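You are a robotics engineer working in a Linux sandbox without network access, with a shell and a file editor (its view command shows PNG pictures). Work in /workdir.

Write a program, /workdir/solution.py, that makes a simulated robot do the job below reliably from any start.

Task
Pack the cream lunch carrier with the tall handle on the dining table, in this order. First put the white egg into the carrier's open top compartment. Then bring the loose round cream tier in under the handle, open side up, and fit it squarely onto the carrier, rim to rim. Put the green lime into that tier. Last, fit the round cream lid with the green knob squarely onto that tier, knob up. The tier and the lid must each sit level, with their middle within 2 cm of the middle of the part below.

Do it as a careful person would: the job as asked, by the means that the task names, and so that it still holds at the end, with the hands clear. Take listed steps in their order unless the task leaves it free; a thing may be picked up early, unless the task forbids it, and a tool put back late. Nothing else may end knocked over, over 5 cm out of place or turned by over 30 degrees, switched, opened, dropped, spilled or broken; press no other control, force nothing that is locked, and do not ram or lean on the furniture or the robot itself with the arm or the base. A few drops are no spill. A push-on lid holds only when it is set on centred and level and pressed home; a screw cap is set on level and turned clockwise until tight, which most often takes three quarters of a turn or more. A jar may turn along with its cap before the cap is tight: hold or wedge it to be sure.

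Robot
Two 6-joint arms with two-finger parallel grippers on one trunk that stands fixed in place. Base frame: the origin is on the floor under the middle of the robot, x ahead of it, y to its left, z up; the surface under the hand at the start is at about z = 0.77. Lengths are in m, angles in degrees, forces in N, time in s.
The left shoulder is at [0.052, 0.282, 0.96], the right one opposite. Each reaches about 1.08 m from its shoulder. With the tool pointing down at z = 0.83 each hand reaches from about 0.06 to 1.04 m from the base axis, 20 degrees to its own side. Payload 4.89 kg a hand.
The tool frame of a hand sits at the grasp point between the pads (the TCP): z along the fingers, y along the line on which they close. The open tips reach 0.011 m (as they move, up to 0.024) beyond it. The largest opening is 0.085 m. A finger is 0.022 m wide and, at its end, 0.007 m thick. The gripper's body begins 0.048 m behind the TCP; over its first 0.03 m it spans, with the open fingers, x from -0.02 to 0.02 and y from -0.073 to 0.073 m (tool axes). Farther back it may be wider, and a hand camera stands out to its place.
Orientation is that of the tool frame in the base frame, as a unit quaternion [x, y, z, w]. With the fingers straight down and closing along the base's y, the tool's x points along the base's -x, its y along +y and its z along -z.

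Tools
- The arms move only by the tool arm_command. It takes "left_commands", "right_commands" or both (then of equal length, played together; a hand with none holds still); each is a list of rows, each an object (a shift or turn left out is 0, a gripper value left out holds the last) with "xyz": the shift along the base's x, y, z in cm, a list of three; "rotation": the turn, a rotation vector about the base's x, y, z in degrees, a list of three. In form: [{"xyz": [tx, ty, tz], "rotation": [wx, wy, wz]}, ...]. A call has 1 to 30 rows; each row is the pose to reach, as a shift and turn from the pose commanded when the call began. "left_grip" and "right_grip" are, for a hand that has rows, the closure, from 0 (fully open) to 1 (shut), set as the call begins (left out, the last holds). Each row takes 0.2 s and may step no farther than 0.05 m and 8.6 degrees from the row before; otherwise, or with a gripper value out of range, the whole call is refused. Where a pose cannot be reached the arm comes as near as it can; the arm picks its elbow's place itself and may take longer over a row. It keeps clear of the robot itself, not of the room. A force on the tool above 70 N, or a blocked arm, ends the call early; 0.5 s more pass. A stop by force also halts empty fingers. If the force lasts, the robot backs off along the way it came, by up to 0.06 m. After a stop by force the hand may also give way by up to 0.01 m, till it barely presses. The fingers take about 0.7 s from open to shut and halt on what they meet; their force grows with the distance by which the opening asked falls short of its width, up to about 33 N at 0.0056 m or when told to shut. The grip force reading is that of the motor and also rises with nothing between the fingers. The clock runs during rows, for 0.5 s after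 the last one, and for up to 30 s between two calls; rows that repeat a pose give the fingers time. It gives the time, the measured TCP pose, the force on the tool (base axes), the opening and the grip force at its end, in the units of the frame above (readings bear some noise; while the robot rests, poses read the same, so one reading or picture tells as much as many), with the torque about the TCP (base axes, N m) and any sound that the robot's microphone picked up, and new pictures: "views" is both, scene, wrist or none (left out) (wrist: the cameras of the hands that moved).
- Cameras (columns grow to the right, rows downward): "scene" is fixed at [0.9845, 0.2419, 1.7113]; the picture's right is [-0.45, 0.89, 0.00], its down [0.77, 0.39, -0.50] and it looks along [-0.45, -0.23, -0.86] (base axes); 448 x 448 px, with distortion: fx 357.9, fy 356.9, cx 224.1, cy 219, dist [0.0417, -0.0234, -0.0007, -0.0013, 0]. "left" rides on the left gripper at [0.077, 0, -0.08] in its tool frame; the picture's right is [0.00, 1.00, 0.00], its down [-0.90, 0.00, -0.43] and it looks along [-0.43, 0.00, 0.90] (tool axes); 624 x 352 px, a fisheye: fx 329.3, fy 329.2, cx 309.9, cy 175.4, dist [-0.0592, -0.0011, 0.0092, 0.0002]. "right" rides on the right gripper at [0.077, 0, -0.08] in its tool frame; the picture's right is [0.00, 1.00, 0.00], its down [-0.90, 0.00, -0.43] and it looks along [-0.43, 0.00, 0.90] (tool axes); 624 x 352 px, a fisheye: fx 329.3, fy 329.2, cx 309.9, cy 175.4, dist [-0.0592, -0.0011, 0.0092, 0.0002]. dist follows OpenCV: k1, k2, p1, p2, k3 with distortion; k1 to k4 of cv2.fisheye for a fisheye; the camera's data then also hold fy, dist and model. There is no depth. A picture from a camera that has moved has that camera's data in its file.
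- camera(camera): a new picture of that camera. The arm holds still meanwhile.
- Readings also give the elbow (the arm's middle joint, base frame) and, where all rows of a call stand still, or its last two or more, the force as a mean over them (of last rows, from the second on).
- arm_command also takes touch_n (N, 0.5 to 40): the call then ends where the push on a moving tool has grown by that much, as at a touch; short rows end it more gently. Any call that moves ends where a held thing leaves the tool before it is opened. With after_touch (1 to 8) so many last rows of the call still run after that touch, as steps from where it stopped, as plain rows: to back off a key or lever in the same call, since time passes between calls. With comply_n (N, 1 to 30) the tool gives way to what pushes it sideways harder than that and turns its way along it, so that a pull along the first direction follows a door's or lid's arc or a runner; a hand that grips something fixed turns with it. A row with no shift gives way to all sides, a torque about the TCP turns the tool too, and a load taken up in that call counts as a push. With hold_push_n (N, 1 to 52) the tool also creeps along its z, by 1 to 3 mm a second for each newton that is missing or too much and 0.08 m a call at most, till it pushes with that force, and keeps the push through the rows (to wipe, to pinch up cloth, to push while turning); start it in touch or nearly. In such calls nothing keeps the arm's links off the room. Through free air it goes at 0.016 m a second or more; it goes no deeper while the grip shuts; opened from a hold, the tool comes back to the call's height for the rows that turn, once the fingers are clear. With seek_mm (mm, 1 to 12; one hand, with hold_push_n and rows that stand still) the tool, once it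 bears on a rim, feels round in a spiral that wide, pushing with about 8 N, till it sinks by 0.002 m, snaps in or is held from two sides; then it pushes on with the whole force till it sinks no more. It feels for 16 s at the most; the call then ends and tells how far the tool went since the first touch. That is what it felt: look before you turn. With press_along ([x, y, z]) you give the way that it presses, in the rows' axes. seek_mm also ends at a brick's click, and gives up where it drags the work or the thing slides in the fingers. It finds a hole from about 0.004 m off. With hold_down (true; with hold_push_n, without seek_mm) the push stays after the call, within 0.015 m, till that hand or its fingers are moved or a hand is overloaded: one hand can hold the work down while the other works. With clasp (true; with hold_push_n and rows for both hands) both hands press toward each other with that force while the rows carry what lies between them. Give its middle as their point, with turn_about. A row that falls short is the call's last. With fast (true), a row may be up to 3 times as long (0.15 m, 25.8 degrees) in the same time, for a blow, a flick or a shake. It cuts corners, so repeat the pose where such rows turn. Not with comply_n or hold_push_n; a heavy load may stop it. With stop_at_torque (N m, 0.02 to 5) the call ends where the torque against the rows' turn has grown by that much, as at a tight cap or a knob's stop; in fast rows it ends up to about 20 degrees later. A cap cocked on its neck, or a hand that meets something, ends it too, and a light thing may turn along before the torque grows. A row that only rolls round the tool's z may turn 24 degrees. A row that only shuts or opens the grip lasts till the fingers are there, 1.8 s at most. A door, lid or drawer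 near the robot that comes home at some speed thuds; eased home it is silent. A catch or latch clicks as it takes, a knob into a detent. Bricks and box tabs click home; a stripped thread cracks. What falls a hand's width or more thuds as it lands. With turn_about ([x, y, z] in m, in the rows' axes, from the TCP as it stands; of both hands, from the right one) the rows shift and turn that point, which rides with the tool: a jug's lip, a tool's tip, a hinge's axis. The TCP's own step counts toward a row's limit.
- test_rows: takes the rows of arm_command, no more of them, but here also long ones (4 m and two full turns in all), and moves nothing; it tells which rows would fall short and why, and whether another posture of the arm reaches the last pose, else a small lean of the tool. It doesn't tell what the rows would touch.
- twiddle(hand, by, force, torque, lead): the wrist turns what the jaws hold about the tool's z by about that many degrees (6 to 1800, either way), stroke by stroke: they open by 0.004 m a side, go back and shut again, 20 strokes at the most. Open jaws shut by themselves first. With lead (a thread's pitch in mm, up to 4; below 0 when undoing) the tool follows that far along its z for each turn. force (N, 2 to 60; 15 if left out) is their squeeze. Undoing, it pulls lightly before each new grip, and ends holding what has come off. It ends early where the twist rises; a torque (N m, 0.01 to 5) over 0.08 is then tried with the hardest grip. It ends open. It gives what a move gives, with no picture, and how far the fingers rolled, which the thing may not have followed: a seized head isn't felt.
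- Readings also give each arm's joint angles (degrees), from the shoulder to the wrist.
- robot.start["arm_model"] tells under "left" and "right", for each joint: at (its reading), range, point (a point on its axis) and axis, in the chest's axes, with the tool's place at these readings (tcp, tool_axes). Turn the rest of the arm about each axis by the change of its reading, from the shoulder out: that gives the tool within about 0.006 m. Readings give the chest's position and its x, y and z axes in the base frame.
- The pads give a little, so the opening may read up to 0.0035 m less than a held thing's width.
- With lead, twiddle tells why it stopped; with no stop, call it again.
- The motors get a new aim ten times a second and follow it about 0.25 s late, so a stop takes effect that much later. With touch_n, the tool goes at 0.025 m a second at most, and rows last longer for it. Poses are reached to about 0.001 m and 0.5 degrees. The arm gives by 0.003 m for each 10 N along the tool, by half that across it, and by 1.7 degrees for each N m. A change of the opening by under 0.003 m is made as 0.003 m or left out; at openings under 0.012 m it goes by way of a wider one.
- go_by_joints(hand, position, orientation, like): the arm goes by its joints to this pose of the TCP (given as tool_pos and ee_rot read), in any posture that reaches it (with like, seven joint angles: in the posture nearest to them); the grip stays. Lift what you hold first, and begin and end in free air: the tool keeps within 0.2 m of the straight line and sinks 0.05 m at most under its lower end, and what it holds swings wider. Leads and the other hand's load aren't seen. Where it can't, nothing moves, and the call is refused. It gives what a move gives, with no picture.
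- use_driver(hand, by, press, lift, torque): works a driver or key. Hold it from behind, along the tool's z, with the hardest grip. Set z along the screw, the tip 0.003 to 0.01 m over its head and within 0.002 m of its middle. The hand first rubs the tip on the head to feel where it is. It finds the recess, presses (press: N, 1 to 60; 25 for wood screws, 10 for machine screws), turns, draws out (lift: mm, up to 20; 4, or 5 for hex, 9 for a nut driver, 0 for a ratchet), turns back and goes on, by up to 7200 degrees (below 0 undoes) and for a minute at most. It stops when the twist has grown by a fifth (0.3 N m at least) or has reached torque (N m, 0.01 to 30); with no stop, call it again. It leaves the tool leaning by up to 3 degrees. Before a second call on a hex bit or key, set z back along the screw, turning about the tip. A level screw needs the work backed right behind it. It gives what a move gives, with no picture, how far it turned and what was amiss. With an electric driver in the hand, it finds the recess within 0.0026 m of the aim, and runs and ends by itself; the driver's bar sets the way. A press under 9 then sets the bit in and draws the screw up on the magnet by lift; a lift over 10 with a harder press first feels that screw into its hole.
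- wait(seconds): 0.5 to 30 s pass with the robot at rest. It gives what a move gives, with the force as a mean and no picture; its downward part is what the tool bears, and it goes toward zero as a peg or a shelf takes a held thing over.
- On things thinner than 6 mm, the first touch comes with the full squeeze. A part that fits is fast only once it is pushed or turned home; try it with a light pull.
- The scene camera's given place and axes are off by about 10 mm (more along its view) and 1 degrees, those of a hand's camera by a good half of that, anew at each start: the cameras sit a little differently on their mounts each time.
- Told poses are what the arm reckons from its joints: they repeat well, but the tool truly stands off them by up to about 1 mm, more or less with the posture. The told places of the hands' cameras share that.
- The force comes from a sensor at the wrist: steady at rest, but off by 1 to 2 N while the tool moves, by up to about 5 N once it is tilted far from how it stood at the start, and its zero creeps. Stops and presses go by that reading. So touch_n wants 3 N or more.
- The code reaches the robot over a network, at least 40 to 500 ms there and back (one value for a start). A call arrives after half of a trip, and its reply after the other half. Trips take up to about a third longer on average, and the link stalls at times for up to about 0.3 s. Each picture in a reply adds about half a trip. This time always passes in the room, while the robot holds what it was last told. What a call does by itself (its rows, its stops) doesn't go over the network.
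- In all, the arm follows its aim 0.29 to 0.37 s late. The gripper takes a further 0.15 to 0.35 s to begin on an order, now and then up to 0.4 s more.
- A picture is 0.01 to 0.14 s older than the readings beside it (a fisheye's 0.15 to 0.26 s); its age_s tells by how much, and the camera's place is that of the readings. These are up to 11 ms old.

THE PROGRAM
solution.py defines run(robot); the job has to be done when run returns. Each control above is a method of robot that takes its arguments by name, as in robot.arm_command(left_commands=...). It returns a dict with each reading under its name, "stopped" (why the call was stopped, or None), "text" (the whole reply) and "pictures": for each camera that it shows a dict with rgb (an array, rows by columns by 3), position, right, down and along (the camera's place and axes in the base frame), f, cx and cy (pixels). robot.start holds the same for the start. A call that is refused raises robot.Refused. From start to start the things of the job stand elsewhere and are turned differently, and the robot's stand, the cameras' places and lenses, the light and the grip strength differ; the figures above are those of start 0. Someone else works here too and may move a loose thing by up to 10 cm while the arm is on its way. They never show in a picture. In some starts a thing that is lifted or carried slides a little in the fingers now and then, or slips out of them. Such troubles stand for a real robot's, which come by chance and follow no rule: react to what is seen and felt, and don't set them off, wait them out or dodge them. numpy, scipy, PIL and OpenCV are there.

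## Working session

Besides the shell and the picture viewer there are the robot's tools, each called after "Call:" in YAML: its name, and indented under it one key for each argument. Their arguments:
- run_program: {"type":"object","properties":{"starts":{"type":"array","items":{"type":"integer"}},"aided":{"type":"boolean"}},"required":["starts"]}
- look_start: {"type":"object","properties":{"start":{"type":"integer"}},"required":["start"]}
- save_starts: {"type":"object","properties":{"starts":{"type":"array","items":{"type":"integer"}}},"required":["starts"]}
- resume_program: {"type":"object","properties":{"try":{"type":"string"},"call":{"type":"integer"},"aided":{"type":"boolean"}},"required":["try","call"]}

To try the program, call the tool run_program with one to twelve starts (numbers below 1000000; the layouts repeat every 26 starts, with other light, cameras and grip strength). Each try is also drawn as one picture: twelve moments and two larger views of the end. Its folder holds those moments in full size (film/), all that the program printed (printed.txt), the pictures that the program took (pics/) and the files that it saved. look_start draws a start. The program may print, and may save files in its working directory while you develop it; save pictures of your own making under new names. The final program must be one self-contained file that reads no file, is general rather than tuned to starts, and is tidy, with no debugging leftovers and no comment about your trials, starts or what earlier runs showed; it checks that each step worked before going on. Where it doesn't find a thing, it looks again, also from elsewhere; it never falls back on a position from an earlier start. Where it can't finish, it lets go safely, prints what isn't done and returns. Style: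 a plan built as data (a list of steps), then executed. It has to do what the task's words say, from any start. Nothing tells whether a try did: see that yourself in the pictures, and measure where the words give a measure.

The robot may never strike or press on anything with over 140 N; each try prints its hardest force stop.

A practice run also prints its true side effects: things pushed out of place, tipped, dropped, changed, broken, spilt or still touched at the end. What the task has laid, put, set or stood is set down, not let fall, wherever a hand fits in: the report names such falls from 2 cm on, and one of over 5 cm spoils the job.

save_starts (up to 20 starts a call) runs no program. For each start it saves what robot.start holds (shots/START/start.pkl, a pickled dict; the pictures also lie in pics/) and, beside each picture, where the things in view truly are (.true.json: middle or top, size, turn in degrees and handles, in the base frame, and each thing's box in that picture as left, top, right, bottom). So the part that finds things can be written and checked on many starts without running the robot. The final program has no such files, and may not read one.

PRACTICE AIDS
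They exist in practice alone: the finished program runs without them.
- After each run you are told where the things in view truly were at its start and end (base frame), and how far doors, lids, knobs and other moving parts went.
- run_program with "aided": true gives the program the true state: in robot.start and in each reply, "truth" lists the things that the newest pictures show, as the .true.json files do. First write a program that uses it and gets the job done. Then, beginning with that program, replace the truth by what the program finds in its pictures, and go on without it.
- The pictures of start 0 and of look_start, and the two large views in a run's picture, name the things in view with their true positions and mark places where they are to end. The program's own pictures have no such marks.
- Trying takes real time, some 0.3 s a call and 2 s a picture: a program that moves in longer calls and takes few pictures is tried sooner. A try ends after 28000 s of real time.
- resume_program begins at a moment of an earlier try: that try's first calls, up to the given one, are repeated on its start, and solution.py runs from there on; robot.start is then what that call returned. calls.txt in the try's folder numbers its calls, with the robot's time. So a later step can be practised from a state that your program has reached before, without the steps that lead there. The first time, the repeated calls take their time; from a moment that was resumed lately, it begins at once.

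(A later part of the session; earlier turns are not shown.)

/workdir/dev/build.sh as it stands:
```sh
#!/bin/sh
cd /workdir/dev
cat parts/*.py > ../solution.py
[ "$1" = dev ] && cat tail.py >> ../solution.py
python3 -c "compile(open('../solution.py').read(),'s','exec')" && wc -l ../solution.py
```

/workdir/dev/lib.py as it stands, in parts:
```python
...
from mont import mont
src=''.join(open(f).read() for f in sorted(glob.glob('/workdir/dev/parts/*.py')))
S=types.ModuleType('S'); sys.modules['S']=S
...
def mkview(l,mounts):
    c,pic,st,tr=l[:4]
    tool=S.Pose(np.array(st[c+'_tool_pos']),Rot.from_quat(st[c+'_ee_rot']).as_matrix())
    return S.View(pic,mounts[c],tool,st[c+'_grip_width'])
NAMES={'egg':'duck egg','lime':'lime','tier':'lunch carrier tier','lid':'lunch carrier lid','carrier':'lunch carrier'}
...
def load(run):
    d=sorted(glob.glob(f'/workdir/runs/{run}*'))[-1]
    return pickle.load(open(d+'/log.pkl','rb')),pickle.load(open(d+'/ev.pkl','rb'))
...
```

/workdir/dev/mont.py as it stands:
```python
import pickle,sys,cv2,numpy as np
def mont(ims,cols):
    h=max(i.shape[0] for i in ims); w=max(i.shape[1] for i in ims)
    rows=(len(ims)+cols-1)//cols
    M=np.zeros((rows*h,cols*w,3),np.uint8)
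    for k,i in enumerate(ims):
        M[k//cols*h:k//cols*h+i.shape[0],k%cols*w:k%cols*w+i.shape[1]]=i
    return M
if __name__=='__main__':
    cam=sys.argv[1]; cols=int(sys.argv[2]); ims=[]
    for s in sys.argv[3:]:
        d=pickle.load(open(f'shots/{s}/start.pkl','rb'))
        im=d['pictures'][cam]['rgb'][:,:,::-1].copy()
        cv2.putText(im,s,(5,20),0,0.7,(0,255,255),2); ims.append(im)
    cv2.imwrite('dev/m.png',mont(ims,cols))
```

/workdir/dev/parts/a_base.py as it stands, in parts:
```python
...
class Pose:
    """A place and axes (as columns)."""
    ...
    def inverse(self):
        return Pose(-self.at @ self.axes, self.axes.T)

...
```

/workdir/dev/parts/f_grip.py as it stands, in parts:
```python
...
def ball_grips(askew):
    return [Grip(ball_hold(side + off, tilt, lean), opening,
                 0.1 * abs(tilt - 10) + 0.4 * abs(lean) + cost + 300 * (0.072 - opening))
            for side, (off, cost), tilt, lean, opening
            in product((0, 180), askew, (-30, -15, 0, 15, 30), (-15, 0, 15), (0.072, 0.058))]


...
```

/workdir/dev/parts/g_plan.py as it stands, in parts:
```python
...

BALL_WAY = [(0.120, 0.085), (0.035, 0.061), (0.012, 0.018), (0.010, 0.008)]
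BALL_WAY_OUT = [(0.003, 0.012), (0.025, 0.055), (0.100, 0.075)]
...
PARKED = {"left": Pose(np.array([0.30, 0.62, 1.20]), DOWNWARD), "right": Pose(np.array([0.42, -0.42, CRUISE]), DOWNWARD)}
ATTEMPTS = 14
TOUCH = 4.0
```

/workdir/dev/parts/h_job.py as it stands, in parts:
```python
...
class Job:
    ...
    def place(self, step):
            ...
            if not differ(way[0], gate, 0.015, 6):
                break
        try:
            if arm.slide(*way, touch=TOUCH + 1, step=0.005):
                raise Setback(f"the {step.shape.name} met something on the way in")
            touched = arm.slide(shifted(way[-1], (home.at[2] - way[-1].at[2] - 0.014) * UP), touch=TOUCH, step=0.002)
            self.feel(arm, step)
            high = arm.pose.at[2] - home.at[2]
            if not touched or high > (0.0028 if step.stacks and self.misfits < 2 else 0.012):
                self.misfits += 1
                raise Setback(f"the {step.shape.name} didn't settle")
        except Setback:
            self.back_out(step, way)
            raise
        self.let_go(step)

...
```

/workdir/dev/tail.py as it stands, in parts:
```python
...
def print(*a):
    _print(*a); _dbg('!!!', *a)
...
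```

Call:
run_program:
  starts: [0,11,22]
  aided: true

```text
start 0: the program ran to its end; ended at 297 s after 125 calls; force stops 0; side effects: none; picture: runs/007_start0/film.png
truly, at the start (base frame, m): duck egg middle [0.628, 0.033, 0.79], turned -130.0 degrees; lunch carrier tier top [0.71, -0.27, 0.829], turned 180.0 degrees; lunch carrier tier middle [0.409, 0.361, 0.799], turned 43.0 degrees; lunch carrier tier middle [0.71, -0.27, 0.848], turned 180.0 degrees; lime middle [0.382, -0.1, 0.789], turned 168.0 degrees; lunch carrier tier top [0.409, 0.361, 0.78], turned 43.0 degrees; lunch carrier lid middle [0.757, 0.22, 0.792], turned -108.0 degrees; lunch carrier middle [0.71, -0.27, 0.903], turned 180.0 degrees; ice flask lid middle [0.875, -0.08, 0.943], turned 180.0 degrees; peanuts jar lid middle [0.38, 0.05, 0.854], turned 180.0 degrees; toothpick pot lid middle [0.385, 0.52, 0.857], turned 180.0 degrees; ice flask middle [0.875, -0.085, 0.845], turned 180.0 degrees; peanuts jar middle [0.38, 0.05, 0.814], turned 180.0 degrees; toothpick pot middle [0.385, 0.52, 0.808], turned 180.0 degrees
truly, at the end (base frame, m): lunch carrier tier middle [0.711, -0.271, 0.902], turned -1.0 degrees; lunch carrier tier middle [0.71, -0.27, 0.848], turned 180.0 degrees; lunch carrier lid middle [0.711, -0.27, 0.949], turned -48.0 degrees; toothpick pot lid middle [0.385, 0.52, 0.857], turned 180.0 degrees; toothpick pot middle [0.385, 0.52, 0.808], turned 180.0 degrees; knotted prawn cracker bag middle [0.525, 0.63, 0.812], turned -160.0 degrees

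start 11: the program ran to its end; ended at 349 s after 128 calls; force stops 0; side effects: none; picture: runs/007_start11/film.png
truly, at the start (base frame, m): duck egg middle [0.737, -0.053, 0.79], turned 63.0 degrees; lunch carrier tier top [0.71, -0.22, 0.829], turned -180.0 degrees; lunch carrier tier middle [0.419, 0.298, 0.799], turned 33.0 degrees; lunch carrier tier middle [0.71, -0.22, 0.848], turned -180.0 degrees; lime middle [0.491, -0.029, 0.789], turned 58.0 degrees; lunch carrier tier top [0.419, 0.298, 0.78], turned 33.0 degrees; lunch carrier lid middle [0.831, 0.169, 0.792], turned -147.0 degrees; lunch carrier middle [0.71, -0.22, 0.903], turned 180.0 degrees; peanuts jar lid middle [0.38, 0.1, 0.854], turned 180.0 degrees; peanuts jar middle [0.38, 0.1, 0.814], turned -180.0 degrees; ice flask lid middle [0.875, -0.03, 0.943], turned -180.0 degrees; toothpick pot lid middle [0.385, 0.57, 0.857], turned -180.0 degrees; ice flask middle [0.875, -0.034, 0.845], turned -180.0 degrees; toothpick pot middle [0.385, 0.57, 0.808], turned -180.0 degrees
truly, at the end (base frame, m): duck egg middle [0.581, -0.295, 0.79], turned -157.0 degrees; lunch carrier tier top [0.71, -0.22, 0.829], turned -180.0 degrees; lunch carrier tier middle [0.419, 0.298, 0.799], turned 33.0 degrees; lunch carrier tier middle [0.71, -0.22, 0.848], turned -180.0 degrees; lime middle [0.491, -0.029, 0.789], turned 58.0 degrees; lunch carrier tier top [0.419, 0.298, 0.78], turned 33.0 degrees; lunch carrier lid middle [0.831, 0.169, 0.792], turned -147.0 degrees; toothpick pot lid middle [0.385, 0.57, 0.857], turned -180.0 degrees; toothpick pot middle [0.385, 0.57, 0.808], turned -180.0 degrees
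put the egg into the top compartment: the egg met something on the way in
put the egg into the top compartment: the egg met something on the way in
put the egg into the top compartment: the egg met something on the way in
put the egg into the top compartment: the egg met something on the way in
put the egg into the top compartment: the egg met something on the way in
put the egg into the top compartment: the egg met something on the way in
put the egg into the top compartment: the egg met something on the way in
put the egg into the top compartment: the egg met something on the way in
put the egg into the top compartment: the egg met something on the way in
put the egg into the top compartment: the egg met something on the way in
put the egg into the top compartment: the egg met something on the way in
put the egg into the top compartment: the egg met something on the way in
put the egg into the top compartment: the egg met something on the way in
put the egg into the top compartment: the egg met something on the way in
Not done: put the egg into the top compartment.
Not done: fit the loose tier onto the carrier.
Not done: put the lime into that tier.
Not done: fit the lid onto that tier.

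start 22: the program ran to its end; ended at 341 s after 124 calls; force stops 0; side effects: none; picture: runs/007_start22/film.png
truly, at the start (base frame, m): duck egg middle [0.699, -0.128, 0.79], turned 2.0 degrees; lunch carrier tier top [0.71, -0.27, 0.829], turned 180.0 degrees; lunch carrier tier middle [0.366, 0.348, 0.799], turned 24.0 degrees; lunch carrier tier middle [0.71, -0.27, 0.848], turned 180.0 degrees; lime middle [0.548, -0.331, 0.789], turned 66.0 degrees; lunch carrier tier top [0.366, 0.348, 0.78], turned 24.0 degrees; lunch carrier lid middle [0.64, 0.018, 0.792], turned -30.0 degrees; lunch carrier middle [0.71, -0.27, 0.903], turned 180.0 degrees; peanuts jar lid middle [0.38, 0.05, 0.854], turned 180.0 degrees; knotted rice cake bag middle [0.79, 0.54, 0.826], turned -160.0 degrees; ice flask lid middle [0.875, -0.08, 0.943], turned 180.0 degrees; toothpick pot lid middle [0.385, 0.52, 0.857], turned 180.0 degrees; peanuts jar middle [0.38, 0.05, 0.814], turned 180.0 degrees; toothpick pot middle [0.385, 0.52, 0.808], turned 180.0 degrees
truly, at the end (base frame, m): lunch carrier tier middle [0.71, -0.27, 0.902], turned -37.0 degrees; lunch carrier tier middle [0.71, -0.27, 0.848], turned 180.0 degrees; lunch carrier lid middle [0.71, -0.27, 0.949], turned 45.0 degrees; toothpick pot lid middle [0.385, 0.52, 0.857], turned 180.0 degrees; toothpick pot middle [0.385, 0.52, 0.808], turned 180.0 degrees; knotted prawn cracker bag middle [0.525, 0.63, 0.812], turned -160.0 degrees
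```

```bash
cd /workdir; sed -n 1,48p runs/007_start11/dbg.txt | cut -c1-210; echo; tail -22 runs/007_start0/dbg.txt | cut -c1-210
```

```text
    7.6 left {'left_grip': 0.0}  [0.5333, 0.2719, 1.1598] w 0.0852 0.1 F [0.5, -0.2, -0.8] 
    28.1 right {'right_grip': 0.0}  [0.4199, -0.4197, 1.1596] w 0.0852 0.0 F [-0.1, 0.3, 0.1] 
56.5 see_handle [0, 1, 2, 3, 4, 5, 6, 7] yaw -0.8 / 180.0 cpu 0.4
56.5 see_top [0, 1, 2, 3, 4, 5, 6, 7] [0.7, 0.2, 0.0] tilt 0.0/0 cpu 0.0
56.5 study [0, 1, 2, 3, 4, 5, 6, 7] 
      lime [0.9, 0.6, -0.0] tilt 0.0/0 merit 0.99 at [ 0.492 -0.028]
      egg [0.4, 0.3, -0.0] tilt 0.0/0 merit 0.93 at [ 0.737 -0.053]
      tier [0.2, 0.6, 0.0] tilt 0.0/0 merit 0.93 at [0.419 0.299]
      carrier [0.5, 0.2, -0.0] tilt 0.0/0 merit 0.91 at [ 0.71 -0.22]
      lid [0.4, 0.7, 0.0] tilt 0.0/0 merit 0.89 at [0.831 0.17 ]
      mounts [ -3.6  -0.3   1.  -12.5   7.7   0.6] [ 5.2 -0.2 -9.6  4.3 -2.8 -7.1] cpu 6.7
    65.3 right {'right_grip': 0.15294117647058836}  [0.4004, -0.2197, 1.1601] w 0.0725 0.0 F [-0.4, 0.5, 0.0] 
72.9 see_again [8] egg True [0.2, 0.1, -0.0] tilt 0.0/0 merit 0.93 cpu 0.1
    76.7 right {'touch_n': 4.0}  [0.7318, -0.0578, 0.8014] w 0.0725 0.0 F [-1.0, -1.7, 0.2] 
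76.7 see_again [9] egg True [0.2, 0.0, -0.0] tilt 0.0/0 merit 0.95 cpu 0.1
    78.9 right {'right_grip': 0.5529411764705883}  [0.7318, -0.0578, 0.8016] w 0.0413 11.5 F [-0.6, -1.9, 0.2] 
98.4 see_again [10, 11] carrier True [0.1, 0.3, -0.0] tilt 0.0/0 merit 0.85 cpu 0.1
98.4 see_top [10, 11] [0.1, 0.4, -0.0] tilt 0.0/0 cpu 0.0
    103.6 right {'touch_n': 5.0}  [0.7093, -0.2695, 0.9225] w 0.0413 11.6 F [-0.4, 0.0, 0.2] 
    107.7 right {'touch_n': 5.0} stopped in row 16 (right hand): TOUCH's line, as far along as  [0.71, -0.2357, 0.8686] w 0.0413 11.3 F [-0.9, 0.6, 1.5] 
!!! put the egg into the top compartment: the egg met something on the way in
    114.4 right {'right_grip': 0.5529411764705883}  [0.7087, -0.3453, 0.9441] w 0.0413 10.7 F [-0.7, 0.5, 0.1] 
114.4 see_again [12, 13] carrier True [0.2, 0.5, -0.0] tilt 0.0/0 merit 0.85 cpu 0.1
114.4 see_top [12, 13] [0.1, 0.6, -0.0] tilt 0.0/0 cpu 0.0
    119.6 right {'touch_n': 5.0}  [0.7094, -0.2694, 0.9225] w 0.0413 10.8 F [-0.7, -0.1, 0.5] 
    123.7 right {'touch_n': 5.0} stopped in row 16 (right hand): TOUCH's line, as far along as  [0.7101, -0.2353, 0.8686] w 0.0413 11.5 F [-0.4, 0.5, 1.0] 
!!! put the egg into the top compartment: the egg met something on the way in
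    130.5 right {'right_grip': 0.5529411764705883}  [0.7082, -0.3451, 0.9437] w 0.0413 11.6 F [-0.6, 0.6, 0.2] 
130.5 see_again [14, 15] carrier True [0.1, 0.4, -0.0] tilt 0.0/0 merit 0.84 cpu 0.1
130.5 see_top [14, 15] [0.1, 0.5, -0.0] tilt 0.0/0 cpu 0.0
    135.7 right {'touch_n': 5.0}  [0.7093, -0.2694, 0.9228] w 0.0413 11.6 F [-0.8, -0.1, 0.5] 
    139.7 right {'touch_n': 5.0} stopped in row 16 (right hand): TOUCH's line, as far along as  [0.7102, -0.2355, 0.8692] w 0.0408 10.1 F [-0.4, 0.5, 1.6] 
!!! put the egg into the top compartment: the egg met something on the way in
    146.5 right {'right_grip': 0.5529411764705883}  [0.7086, -0.3455, 0.9436] w 0.0408 9.7 F [-0.7, 1.0, 0.2] 
146.5 see_again [16, 17] carrier True [0.1, 0.5, -0.0] tilt 0.0/0 merit 0.84 cpu 0.1
146.5 see_top [16, 17] [0.1, 0.6, -0.0] tilt 0.0/0 cpu 0.0
    151.7 right {'touch_n': 5.0}  [0.7092, -0.2695, 0.9231] w 0.0408 10.2 F [-0.6, 0.3, 0.4] 
    155.7 right {'touch_n': 5.0} stopped in row 16 (right hand): TOUCH's line, as far along as  [0.7095, -0.2348, 0.8689] w 0.0408 9.8 F [-0.6, 0.3, 1.5] 
!!! put the egg into the top compartment: the egg met something on the way in
    162.5 right {'right_grip': 0.5529411764705883}  [0.7086, -0.3451, 0.9435] w 0.04 8.3 F [-0.4, 0.6, 0.0] 
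162.5 see_again [18, 19] carrier True [0.1, 0.3, -0.0] tilt 0.0/0 merit 0.84 cpu 0.1
162.5 see_top [18, 19] [0.1, 0.4, -0.0] tilt 0.0/0 cpu 0.0
    167.7 right {'touch_n': 5.0}  [0.709, -0.27, 0.923] w 0.04 8.0 F [-0.7, 0.2, 0.4] 
    171.9 right {'touch_n': 5.0} stopped in row 16 (right hand): TOUCH's line, as far along as  [0.7102, -0.2351, 0.8695] w 0.04 7.7 F [-0.5, 0.6, 1.8] 
!!! put the egg into the top compartment: the egg met something on the way in
    178.7 right {'right_grip': 0.5529411764705883}  [0.7091, -0.3449, 0.9438] w 0.04 8.4 F [-0.7, 0.7, 0.0] 
178.7 see_again [20, 21] carrier True [0.1, 0.4, -0.0] tilt 0.0/0 merit 0.85 cpu 0.1
178.7 see_top [20, 21] [0.1, 0.5, -0.0] tilt 0.0/0 cpu 0.0

    224.0 right {'right_grip': 0.0}  [0.7088, -0.3865, 0.992] w 0.0851 0.1 F [0.5, 0.9, -1.4] 
226.9 see_again [25, 26] carrier True [-0.0, 0.0, 0.0] tilt 0.0/0 merit 0.91 cpu 0.1
226.9 see_top [25, 26] [-0.6, 1.0, 0.0] tilt 0.0/0 cpu 0.0
226.9 see_in_carrier None lime [-1.8, 0.2, 0.0] tilt 0.0/0 true [0.711, -0.264, 0.902] mounts [  2.4   0.6   2.  -12.4   2.9  -5.8] [  0.3   3.3  -6.7 -12.2  -1.7   3.6] cpu 0.4
    236.1 right {'right_grip': 0.45882352941176474}  [0.7101, -0.3367, 1.0895] w 0.0465 0.1 F [0.5, -0.5, -0.7] 
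241.6 see_again [27] lid True [0.5, 0.0, 0.0] tilt 0.0/0 merit 0.88 cpu 0.1
    244.9 right {'touch_n': 4.0}  [0.7478, 0.2145, 0.8264] w 0.0465 0.0 F [0.1, -0.5, -0.4] 
244.9 see_again [28] lid True [0.3, -0.0, 0.0] tilt 0.0/0 merit 0.87 cpu 0.1
    246.8 right {'right_grip': 1.0}  [0.7478, 0.2144, 0.8264] w 0.0235 33.1 F [0.0, -0.9, -0.6] 
248.9 see_load [29] lid [-0.1, 0.8, 0.2] tilt 0.1/0 load [36.   0.1 43.8] cpu 0.1
265.5 see_again [30, 31] carrier True [-0.1, 0.1, 0.0] tilt 0.0/0 merit 0.92 cpu 0.1
265.5 see_top [30, 31] [-0.5, 1.0, 0.0] tilt 0.0/0 cpu 0.0
265.5 see_load [30, 31] lid [0.3, -0.4, 0.5] tilt 1.0/0 load [36.8  0.2 43.9] cpu 0.1
    269.7 right {'touch_n': 5.0}  [0.71, -0.3456, 0.9961] w 0.0235 32.9 F [0.2, -0.7, -1.5] 
    273.2 right {'touch_n': 5.0}  [0.7107, -0.2811, 0.9961] w 0.0235 32.8 F [1.7, 0.2, -1.7] 
    275.6 right {'touch_n': 4.0} stopped in row 9 (right hand): TOUCH's line, as far along as t [0.7107, -0.2809, 0.9828] w 0.0235 32.8 F [-0.4, 0.1, 0.1] 
    277.1 right {'right_grip': 0.45882352941176474}  [0.7107, -0.2808, 0.9828] w 0.0465 0.1 F [0.3, -0.3, -0.8] 
    282.2 right {'right_grip': 0.0}  [0.7098, -0.3914, 1.0126] w 0.0851 0.1 F [1.1, 0.1, -1.7] 
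285.1 see_again [32, 33] carrier True [-0.1, 0.3, 0.0] tilt 0.0/0 merit 0.91 cpu 0.2
285.1 see_top [32, 33] [-0.5, 1.2, 0.0] tilt 0.0/0 cpu 0.0
285.1 see_in_carrier None lid [-0.6, 0.4, 0.0] tilt 0.1/0 true [0.711, -0.27, 0.949] mounts [  2.5   0.4   2.  -12.6   2.7  -5.8] [  0.1   3.3  -6.5 -12.   -1.3   3.6] cpu 0.4
END {'egg': ([0.71, -0.276, 0.849], 0), 'tier': ([0.711, -0.271, 0.902], 0), 'comp': ([0.71, -0.27, 0.848], 0), 'lime': ([0.711, -0.264, 0.902], 0), 'lid': ([0.711, -0.27, 0.949], 0), 'carrier': ([0.71, -0.27, 
```

View /workdir/runs/007_start11/film.png

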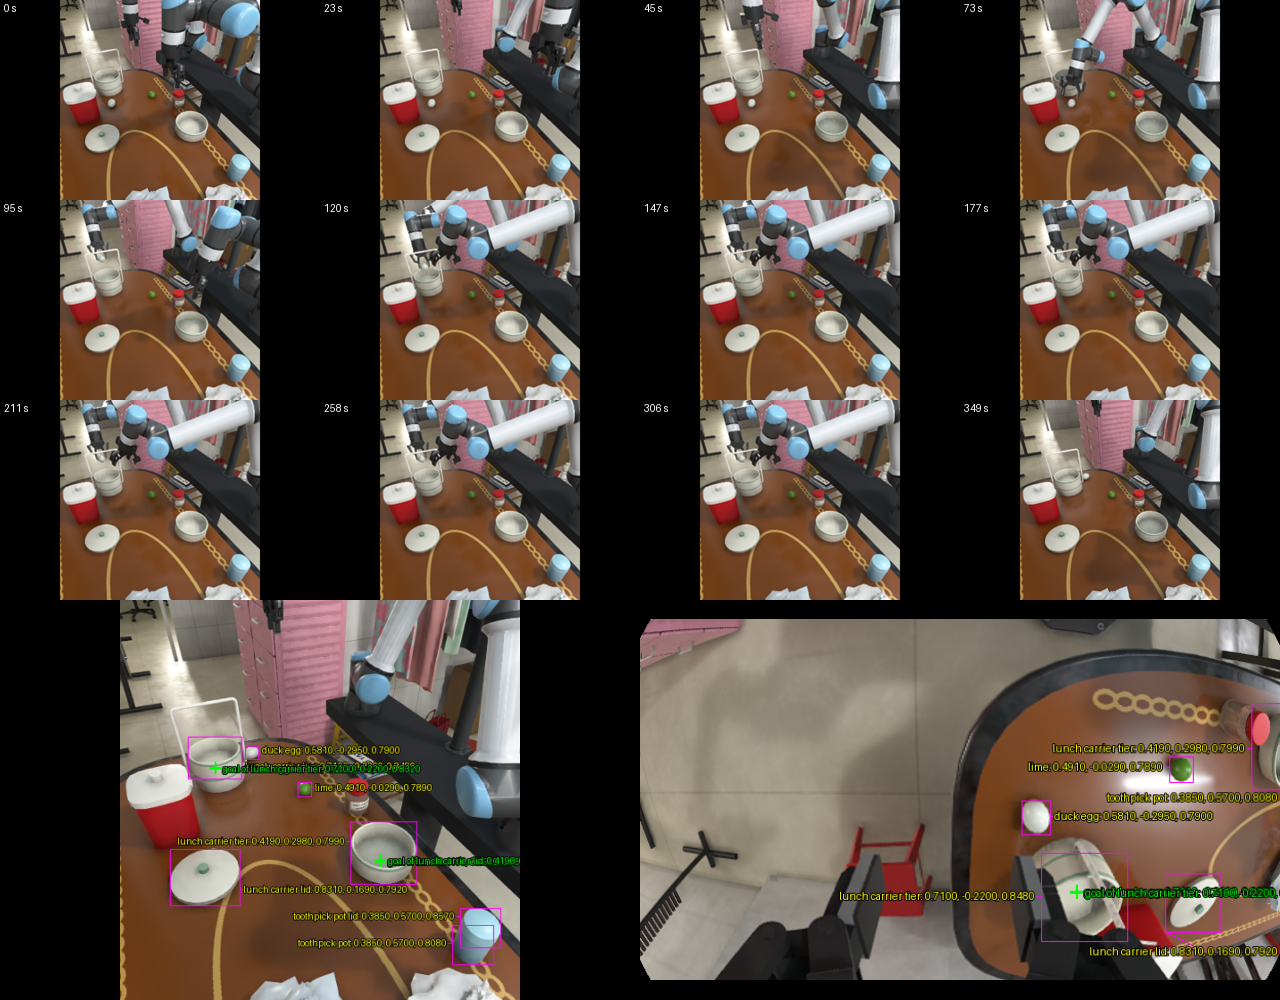

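```bash
cd /workdir/dev; cat > t8.py <<'E'
from lib import *
L,E=load(sys.argv[1]); M=E[-1]['mounts']; ims=[]
for i in map(int,sys.argv[3:]):
    v=mkview(L[i],M); ims.append(v.lens['rgb'][:,:,::-1])
    for t in L[i][3] or []:
        if t['name']==NAMES[sys.argv[2]] and 'centre' in t:
            r=L[i][2]; tool=S.Pose(np.array(r['right_tool_pos']),Rot.from_quat(r['right_ee_rot']).as_matrix())
            print(i,L[i][0],t['centre'],t['yaw'],t['tilt'],t['foot_top_z'],'in tool',tool.inverse()(np.array(t['centre']))*1000,r['right_grip_width'])
cv2.imwrite('m.png',mont(ims,3))
E
python3 t8.py 007_start11 egg 9 10 11 13 21 31; cat ../runs/007_start11/calls.txt | sed -n 22,36p | cut -c1-200
```

```text
9 right [0.737, -0.053, 0.79] 63.0 0 [0.77, 0.809] in tool [-0.0285 -0.8395 13.3916] 0.0725
10 left [0.708, -0.338, 0.932] -82.0 60 [0.893, 0.97] in tool [-0.353   0.5925 13.6976] 0.0413
11 right [0.708, -0.338, 0.932] -82.0 60 [0.893, 0.97] in tool [-0.353   0.5925 13.6976] 0.0413
13 right [0.708, -0.339, 0.932] -82.0 60 [0.893, 0.97] in tool [ 0.1801  0.792  13.6356] 0.0413
21 right [0.708, -0.338, 0.93] -74.0 54 [0.889, 0.97] in tool [ 0.4148  1.1497 15.4197] 0.04
31 right [0.707, -0.339, 0.929] -76.0 49 [0.889, 0.969] in tool [ 1.5487  1.3048 15.6073] 0.04
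22 52.6 s arm_command
23 52.8 s camera
24 56.5 s arm_command
25 56.7 s camera
26 65.3 s arm_command
27 69.2 s arm_command
28 72.9 s arm_command
29 73.1 s camera
30 76.7 s arm_command
31 77.0 s camera
32 78.9 s arm_command
33 81.2 s arm_command
34 86.1 s arm_command
35 91.0 s arm_command
36 94.7 s arm_command
```

View /workdir/dev/m.png

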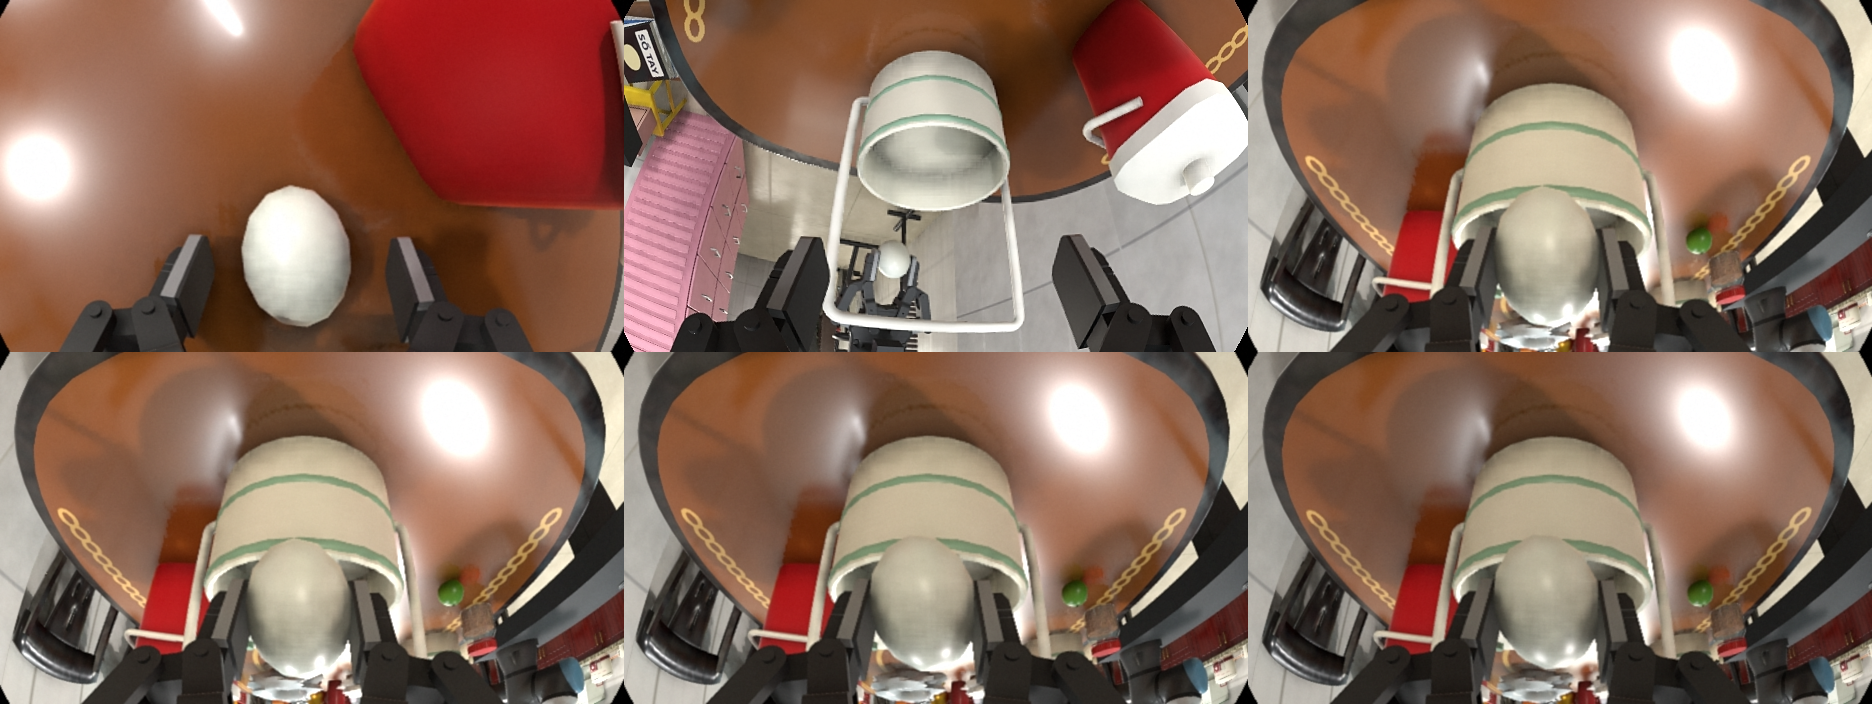

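```bash
cd /workdir/dev; cat > ed.py <<'E'
def sub(p,*pairs):
    p=p if '/' in p or p=='tail.py' else '/workdir/dev/parts/'+p
    s=open(p).read()
    for a,b in pairs:
        assert s.count(a)==1,(p,s.count(a),a)
        s=s.replace(a,b)
    open(p,'w').write(s)
E
python3 - <<'E'
from ed import sub
sub('g_plan.py',("BALL_WAY = [(0.120, 0.085), (0.035, 0.061), (0.012, 0.018), (0.010, 0.008)]","BALL_WAY = [(0.120, 0.085), (0.035, 0.070), (0.010, 0.026)]"),("ATTEMPTS = 14","ATTEMPTS = 10"))
sub('f_grip.py',("0.1 * abs(tilt - 10)","0.2 * abs(tilt - 15)"))
sub('h_job.py',("high > (0.0028 if step.stacks and self.misfits < 2 else 0.012)","high > (0.024 if not step.stacks else 0.0028 if self.misfits < 2 else 0.012)"))
E
python3 t5.py | grep -E "in handle|out handle"; ./build.sh dev
```

```text
egg in handle 0.0377 wall 0.0069 (np.int64(41), np.int64(22)) leeway 0.095
egg out handle 0.0357 wall 0.0047 (np.int64(0), np.int64(22)) leeway 0.095
tier in handle 0.0179 wall 0.0162 (np.int64(38), np.int64(0)) leeway 0.15
tier out handle 0.0084 wall 0.0229 (np.int64(0), np.int64(6)) leeway 0.15
lime in handle 0.0305 wall 0.0069 (np.int64(41), np.int64(22)) leeway 0.091
lime out handle 0.0323 wall 0.0039 (np.int64(0), np.int64(22)) leeway 0.091
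lid in handle 0.0129 wall 0.0421 (np.int64(15), np.int64(3)) leeway 0.055
lid out handle 0.0235 wall 0.0465 (np.int64(12), np.int64(3)) leeway 0.055
1308 ../solution.py
```

Call:
run_program:
  starts: [1,2,3,4,5,6,7,11]
  aided: true

```text
start 1: the program ran to its end; ended at 665 s after 251 calls; force stops 0; side effects: none; picture: runs/008_start1/film.png
truly, at the start (base frame, m): duck egg middle [0.753, -0.072, 0.79], turned 174.0 degrees; lunch carrier tier top [0.76, -0.22, 0.829], turned 180.0 degrees; lunch carrier tier middle [0.486, 0.269, 0.799], turned -24.0 degrees; lunch carrier tier middle [0.76, -0.22, 0.848], turned 180.0 degrees; lime middle [0.432, 0.002, 0.789], turned -136.0 degrees; lunch carrier tier top [0.486, 0.269, 0.78], turned -24.0 degrees; lunch carrier lid middle [0.888, 0.187, 0.792], turned -176.0 degrees; peanuts jar lid middle [0.43, 0.1, 0.854], turned 180.0 degrees; toothpick pot lid middle [0.435, 0.57, 0.857], turned 180.0 degrees; lunch carrier middle [0.76, -0.22, 0.903], turned 180.0 degrees; peanuts jar middle [0.43, 0.1, 0.814], turned 180.0 degrees; toothpick pot middle [0.435, 0.57, 0.808], turned 180.0 degrees; knotted prawn cracker bag middle [0.575, 0.68, 0.812], turned -160.0 degrees
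truly, at the end (base frame, m): duck egg middle [0.753, -0.072, 0.79], turned 174.0 degrees; lunch carrier tier top [0.76, -0.22, 0.829], turned 180.0 degrees; lunch carrier tier middle [0.486, 0.269, 0.799], turned -24.0 degrees; lunch carrier tier middle [0.76, -0.22, 0.848], turned 180.0 degrees; lime middle [0.432, 0.002, 0.789], turned -136.0 degrees; lunch carrier tier top [0.486, 0.269, 0.78], turned -24.0 degrees; lunch carrier lid middle [0.888, 0.187, 0.792], turned -176.0 degrees; toothpick pot lid middle [0.435, 0.57, 0.857], turned 180.0 degrees; toothpick pot middle [0.435, 0.57, 0.808], turned 180.0 degrees
put the egg into the top compartment: the carrier isn't seen
put the egg into the top compartment: the carrier isn't seen
put the egg into the top compartment: the carrier isn't seen
put the egg into the top compartment: the carrier isn't seen
put the egg into the top compartment: the carrier isn't seen
put the egg into the top compartment: the carrier isn't seen
put the egg into the top compartment: the carrier isn't seen
put the egg into the top compartment: the carrier isn't seen
put the egg into the top compartment: the carrier isn't seen
put the egg into the top compartment: the carrier isn't seen
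Not done: put the egg into the top compartment.
Not done: fit the loose tier onto the carrier.
Not done: put the lime into that tier.
Not done: fit the lid onto that tier.

start 2: the program ran to its end; ended at 313 s after 124 calls; force stops 0; side effects: none; picture: runs/008_start2/film.png
truly, at the start (base frame, m): duck egg middle [0.691, -0.103, 0.79], turned 127.0 degrees; lunch carrier tier top [0.71, -0.27, 0.829], turned 180.0 degrees; lunch carrier tier middle [0.402, 0.316, 0.799], turned -38.0 degrees; lunch carrier tier middle [0.71, -0.27, 0.848], turned 180.0 degrees; lime middle [0.453, -0.163, 0.789], turned -146.0 degrees; lunch carrier tier top [0.402, 0.316, 0.78], turned -38.0 degrees; lunch carrier lid middle [0.815, 0.195, 0.792], turned -71.0 degrees; lunch carrier middle [0.71, -0.27, 0.903], turned 180.0 degrees; ice flask lid middle [0.875, -0.08, 0.943], turned 180.0 degrees; toothpick pot lid middle [0.385, 0.52, 0.857], turned 180.0 degrees; ice flask middle [0.875, -0.085, 0.845], turned 180.0 degrees; knotted rice cake bag middle [0.79, 0.54, 0.826], turned -160.0 degrees; peanuts jar lid middle [0.38, 0.05, 0.854], turned 180.0 degrees; toothpick pot middle [0.385, 0.52, 0.808], turned 180.0 degrees; knotted prawn cracker bag middle [0.525, 0.63, 0.812], turned -160.0 degrees; peanuts jar middle [0.38, 0.05, 0.814], turned 180.0 degrees
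truly, at the end (base frame, m): lunch carrier tier middle [0.711, -0.27, 0.902], turned -75.0 degrees; lunch carrier tier middle [0.71, -0.27, 0.848], turned 180.0 degrees; lunch carrier lid middle [0.71, -0.269, 0.949], turned -12.0 degrees; toothpick pot lid middle [0.385, 0.52, 0.857], turned 180.0 degrees; toothpick pot middle [0.385, 0.52, 0.808], turned 180.0 degrees; knotted prawn cracker bag middle [0.525, 0.63, 0.812], turned -160.0 degrees

start 3: the program ran to its end; ended at 308 s after 125 calls; force stops 0; side effects: none; picture: runs/008_start3/film.png
truly, at the start (base frame, m): duck egg middle [0.672, 0.039, 0.79], turned -101.0 degrees; lunch carrier tier top [0.71, -0.27, 0.829], turned 180.0 degrees; lunch carrier tier middle [0.364, 0.223, 0.799], turned 51.0 degrees; lunch carrier tier middle [0.71, -0.27, 0.848], turned 180.0 degrees; lime middle [0.483, 0.067, 0.789], turned 29.0 degrees; lunch carrier tier top [0.364, 0.223, 0.78], turned 51.0 degrees; lunch carrier lid middle [0.823, 0.199, 0.792], turned 26.0 degrees; lunch carrier middle [0.71, -0.27, 0.903], turned 180.0 degrees; peanuts jar lid middle [0.38, 0.05, 0.854], turned 180.0 degrees; peanuts jar middle [0.38, 0.05, 0.814], turned 180.0 degrees; ice flask lid middle [0.875, -0.08, 0.943], turned 180.0 degrees; toothpick pot lid middle [0.385, 0.52, 0.857], turned 180.0 degrees; ice flask middle [0.875, -0.085, 0.845], turned 180.0 degrees; toothpick pot middle [0.385, 0.52, 0.808], turned 180.0 degrees
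truly, at the end (base frame, m): lunch carrier tier middle [0.709, -0.271, 0.902], turned -36.0 degrees; lunch carrier tier middle [0.71, -0.27, 0.848], turned 180.0 degrees; lunch carrier lid middle [0.709, -0.27, 0.949], turned 84.0 degrees; toothpick pot lid middle [0.385, 0.52, 0.857], turned 180.0 degrees; toothpick pot middle [0.385, 0.52, 0.808], turned 180.0 degrees; knotted prawn cracker bag middle [0.525, 0.63, 0.812], turned -160.0 degrees

start 4: the program ran to its end; ended at 144 s after 60 calls; force stops 0; side effects: none; picture: runs/008_start4/film.png
truly, at the start (base frame, m): duck egg middle [0.727, 0.109, 0.79], turned -1.0 degrees; lunch carrier tier top [0.76, -0.22, 0.829], turned -180.0 degrees; lunch carrier tier middle [0.423, 0.356, 0.799], turned 166.0 degrees; lunch carrier tier middle [0.76, -0.22, 0.848], turned -180.0 degrees; lime middle [0.604, 0.036, 0.789], turned -87.0 degrees; lunch carrier tier top [0.423, 0.356, 0.78], turned 166.0 degrees; lunch carrier lid middle [0.727, 0.296, 0.792], turned -33.0 degrees; peanuts jar lid middle [0.43, 0.1, 0.854], turned 180.0 degrees; toothpick pot lid middle [0.435, 0.57, 0.857], turned -180.0 degrees; lunch carrier middle [0.76, -0.22, 0.903], turned 180.0 degrees; peanuts jar middle [0.43, 0.1, 0.814], turned -180.0 degrees; toothpick pot middle [0.435, 0.57, 0.808], turned -180.0 degrees; ice flask lid middle [0.925, -0.03, 0.943], turned -180.0 degrees
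truly, at the end (base frame, m): duck egg middle [0.76, -0.226, 0.849], turned 90.0 degrees; lunch carrier tier top [0.76, -0.22, 0.829], turned -180.0 degrees; lunch carrier tier middle [0.423, 0.356, 0.799], turned 166.0 degrees; lunch carrier tier middle [0.76, -0.22, 0.848], turned -180.0 degrees; lime middle [0.604, 0.036, 0.789], turned -87.0 degrees; lunch carrier tier top [0.423, 0.356, 0.78], turned 166.0 degrees; lunch carrier lid middle [0.727, 0.296, 0.792], turned -33.0 degrees; toothpick pot lid middle [0.435, 0.57, 0.857], turned -180.0 degrees; toothpick pot middle [0.435, 0.57, 0.808], turned -180.0 degrees
fit the loose tier onto the carrier: no clear way for the right arm
fit the loose tier onto the carrier: no clear way for the right arm
fit the loose tier onto the carrier: no clear way for the right arm
fit the loose tier onto the carrier: no clear way for the right arm
fit the loose tier onto the carrier: no clear way for the right arm
fit the loose tier onto the carrier: no clear way for the right arm
fit the loose tier onto the carrier: no clear way for the right arm
fit the loose tier onto the carrier: no clear way for the right arm
fit the loose tier onto the carrier: no clear way for the right arm
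fit the loose tier onto the carrier: no clear way for the right arm
Not done: fit the loose tier onto the carrier.
Not done: put the lime into that tier.
Not done: fit the lid onto that tier.

start 5: the program ran to its end; ended at 216 s after 85 calls; force stops 0; side effects: none; picture: runs/008_start5/film.png
truly, at the start (base frame, m): duck egg middle [0.603, 0.055, 0.79], turned 16.0 degrees; lunch carrier tier top [0.71, -0.22, 0.829], turned 180.0 degrees; lunch carrier tier middle [0.431, 0.413, 0.799], turned -136.0 degrees; lunch carrier tier middle [0.71, -0.22, 0.848], turned 180.0 degrees; lime middle [0.604, -0.098, 0.789], turned 143.0 degrees; lunch carrier tier top [0.431, 0.413, 0.78], turned -136.0 degrees; lunch carrier lid middle [0.834, 0.198, 0.792], turned 178.0 degrees; lunch carrier middle [0.71, -0.22, 0.903], turned 180.0 degrees; peanuts jar lid middle [0.38, 0.1, 0.854], turned 180.0 degrees; peanuts jar middle [0.38, 0.1, 0.814], turned 180.0 degrees; ice flask lid middle [0.875, -0.03, 0.943], turned 180.0 degrees; toothpick pot lid middle [0.385, 0.57, 0.857], turned 180.0 degrees
truly, at the end (base frame, m): duck egg middle [0.71, -0.226, 0.849], turned 89.0 degrees; lunch carrier tier top [0.71, -0.22, 0.829], turned 180.0 degrees; lunch carrier tier middle [0.431, 0.413, 0.799], turned -136.0 degrees; lunch carrier tier middle [0.71, -0.22, 0.848], turned 180.0 degrees; lime middle [0.604, -0.098, 0.789], turned 143.0 degrees; lunch carrier tier top [0.431, 0.413, 0.78], turned -136.0 degrees; lunch carrier lid middle [0.834, 0.198, 0.792], turned 178.0 degrees; toothpick pot lid middle [0.385, 0.57, 0.857], turned 180.0 degrees; toothpick pot middle [0.385, 0.57, 0.808], turned 180.0 degrees
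put the egg into the top compartment: the carrier isn't seen
fit the loose tier onto the carrier: no clear way for the right arm
fit the loose tier onto the carrier: no clear way for the right arm
fit the loose tier onto the carrier: no clear way for the right arm
fit the loose tier onto the carrier: no clear way for the right arm
fit the loose tier onto the carrier: no clear way for the right arm
fit the loose tier onto the carrier: no clear way for the right arm
fit the loose tier onto the carrier: no clear way for the right arm
fit the loose tier onto the carrier: no clear way for the right arm
fit the loose tier onto the carrier: no clear way for the right arm
fit the loose tier onto the carrier: no clear way for the right arm
Not done: fit the loose tier onto the carrier.
Not done: put the lime into that tier.
Not done: fit the lid onto that tier.

start 6: the program ran to its end; ended at 304 s after 125 calls; force stops 0; side effects: none; picture: runs/008_start6/film.png
truly, at the start (base frame, m): duck egg middle [0.666, -0.134, 0.79], turned -178.0 degrees; lunch carrier tier top [0.71, -0.27, 0.829], turned 180.0 degrees; lunch carrier tier middle [0.419, 0.246, 0.799], turned -116.0 degrees; lunch carrier tier middle [0.71, -0.27, 0.848], turned 180.0 degrees; lime middle [0.539, 0.022, 0.789], turned -115.0 degrees; lunch carrier tier top [0.419, 0.246, 0.78], turned -116.0 degrees; lunch carrier lid middle [0.749, 0.218, 0.792], turned -161.0 degrees; peanuts jar lid middle [0.38, 0.05, 0.854], turned 180.0 degrees; lunch carrier middle [0.71, -0.27, 0.903], turned 180.0 degrees; peanuts jar middle [0.38, 0.05, 0.814], turned 180.0 degrees; ice flask lid middle [0.875, -0.08, 0.943], turned 180.0 degrees
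truly, at the end (base frame, m): lunch carrier tier middle [0.71, -0.27, 0.902], turned -162.0 degrees; lunch carrier tier middle [0.71, -0.27, 0.848], turned 180.0 degrees; lunch carrier lid middle [0.709, -0.269, 0.949], turned -101.0 degrees; toothpick pot lid middle [0.385, 0.52, 0.857], turned 180.0 degrees; toothpick pot middle [0.385, 0.52, 0.808], turned 180.0 degrees; knotted prawn cracker bag middle [0.525, 0.63, 0.812], turned -160.0 degrees

start 7: the program ran to its end; ended at 142 s after 60 calls; force stops 0; side effects: none; picture: runs/008_start7/film.png
truly, at the start (base frame, m): duck egg middle [0.693, 0.012, 0.79], turned 104.0 degrees; lunch carrier tier top [0.71, -0.27, 0.829], turned 180.0 degrees; lunch carrier tier middle [0.483, 0.352, 0.799], turned 80.0 degrees; lunch carrier tier middle [0.71, -0.27, 0.848], turned 180.0 degrees; lime middle [0.509, -0.221, 0.789], turned -95.0 degrees; lunch carrier tier top [0.483, 0.352, 0.78], turned 80.0 degrees; lunch carrier lid middle [0.733, 0.227, 0.792], turned 38.0 degrees; peanuts jar lid middle [0.38, 0.05, 0.854], turned 180.0 degrees; lunch carrier middle [0.71, -0.27, 0.903], turned 180.0 degrees; peanuts jar middle [0.38, 0.05, 0.814], turned 180.0 degrees; toothpick pot lid middle [0.385, 0.52, 0.857], turned 180.0 degrees; ice flask lid middle [0.875, -0.08, 0.943], turned 180.0 degrees; toothpick pot middle [0.385, 0.52, 0.808], turned 180.0 degrees; ice flask middle [0.875, -0.085, 0.845], turned 180.0 degrees; knotted rice cake bag middle [0.79, 0.54, 0.826], turned -160.0 degrees
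truly, at the end (base frame, m): duck egg middle [0.71, -0.273, 0.849], turned -89.0 degrees; lunch carrier tier top [0.71, -0.27, 0.829], turned 180.0 degrees; lunch carrier tier middle [0.483, 0.352, 0.799], turned 80.0 degrees; lunch carrier tier middle [0.71, -0.27, 0.848], turned 180.0 degrees; lime middle [0.509, -0.221, 0.789], turned -95.0 degrees; lunch carrier tier top [0.483, 0.352, 0.78], turned 80.0 degrees; lunch carrier lid middle [0.733, 0.227, 0.792], turned 38.0 degrees; toothpick pot lid middle [0.385, 0.52, 0.857], turned 180.0 degrees; toothpick pot middle [0.385, 0.52, 0.808], turned 180.0 degrees
fit the loose tier onto the carrier: no clear way for the right arm
fit the loose tier onto the carrier: no clear way for the right arm
fit the loose tier onto the carrier: no clear way for the right arm
fit the loose tier onto the carrier: no clear way for the right arm
fit the loose tier onto the carrier: no clear way for the right arm
fit the loose tier onto the carrier: no clear way for the right arm
fit the loose tier onto the carrier: no clear way for the right arm
fit the loose tier onto the carrier: no clear way for the right arm
fit the loose tier onto the carrier: no clear way for the right arm
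fit the loose tier onto the carrier: no clear way for the right arm
Not done: fit the loose tier onto the carrier.
Not done: put the lime into that tier.
Not done: fit the lid onto that tier.

start 11: the program ran to its end; ended at 329 s after 126 calls; force stops 0; side effects: none; picture: runs/008_start11/film.png
truly, at the start (base frame, m): duck egg middle [0.737, -0.053, 0.79], turned 63.0 degrees; lunch carrier tier top [0.71, -0.22, 0.829], turned -180.0 degrees; lunch carrier tier middle [0.419, 0.298, 0.799], turned 33.0 degrees; lunch carrier tier middle [0.71, -0.22, 0.848], turned -180.0 degrees; lime middle [0.491, -0.029, 0.789], turned 58.0 degrees; lunch carrier tier top [0.419, 0.298, 0.78], turned 33.0 degrees; lunch carrier lid middle [0.831, 0.169, 0.792], turned -147.0 degrees; lunch carrier middle [0.71, -0.22, 0.903], turned 180.0 degrees; peanuts jar lid middle [0.38, 0.1, 0.854], turned 180.0 degrees; peanuts jar middle [0.38, 0.1, 0.814], turned -180.0 degrees; ice flask lid middle [0.875, -0.03, 0.943], turned -180.0 degrees; toothpick pot lid middle [0.385, 0.57, 0.857], turned -180.0 degrees; ice flask middle [0.875, -0.034, 0.845], turned -180.0 degrees; toothpick pot middle [0.385, 0.57, 0.808], turned -180.0 degrees
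truly, at the end (base frame, m): lunch carrier tier middle [0.71, -0.219, 0.902], turned -4.0 degrees; lunch carrier tier middle [0.71, -0.22, 0.848], turned -180.0 degrees; lunch carrier lid middle [0.71, -0.219, 0.949], turned -73.0 degrees; toothpick pot lid middle [0.385, 0.57, 0.857], turned -180.0 degrees; toothpick pot middle [0.385, 0.57, 0.808], turned -180.0 degrees
```

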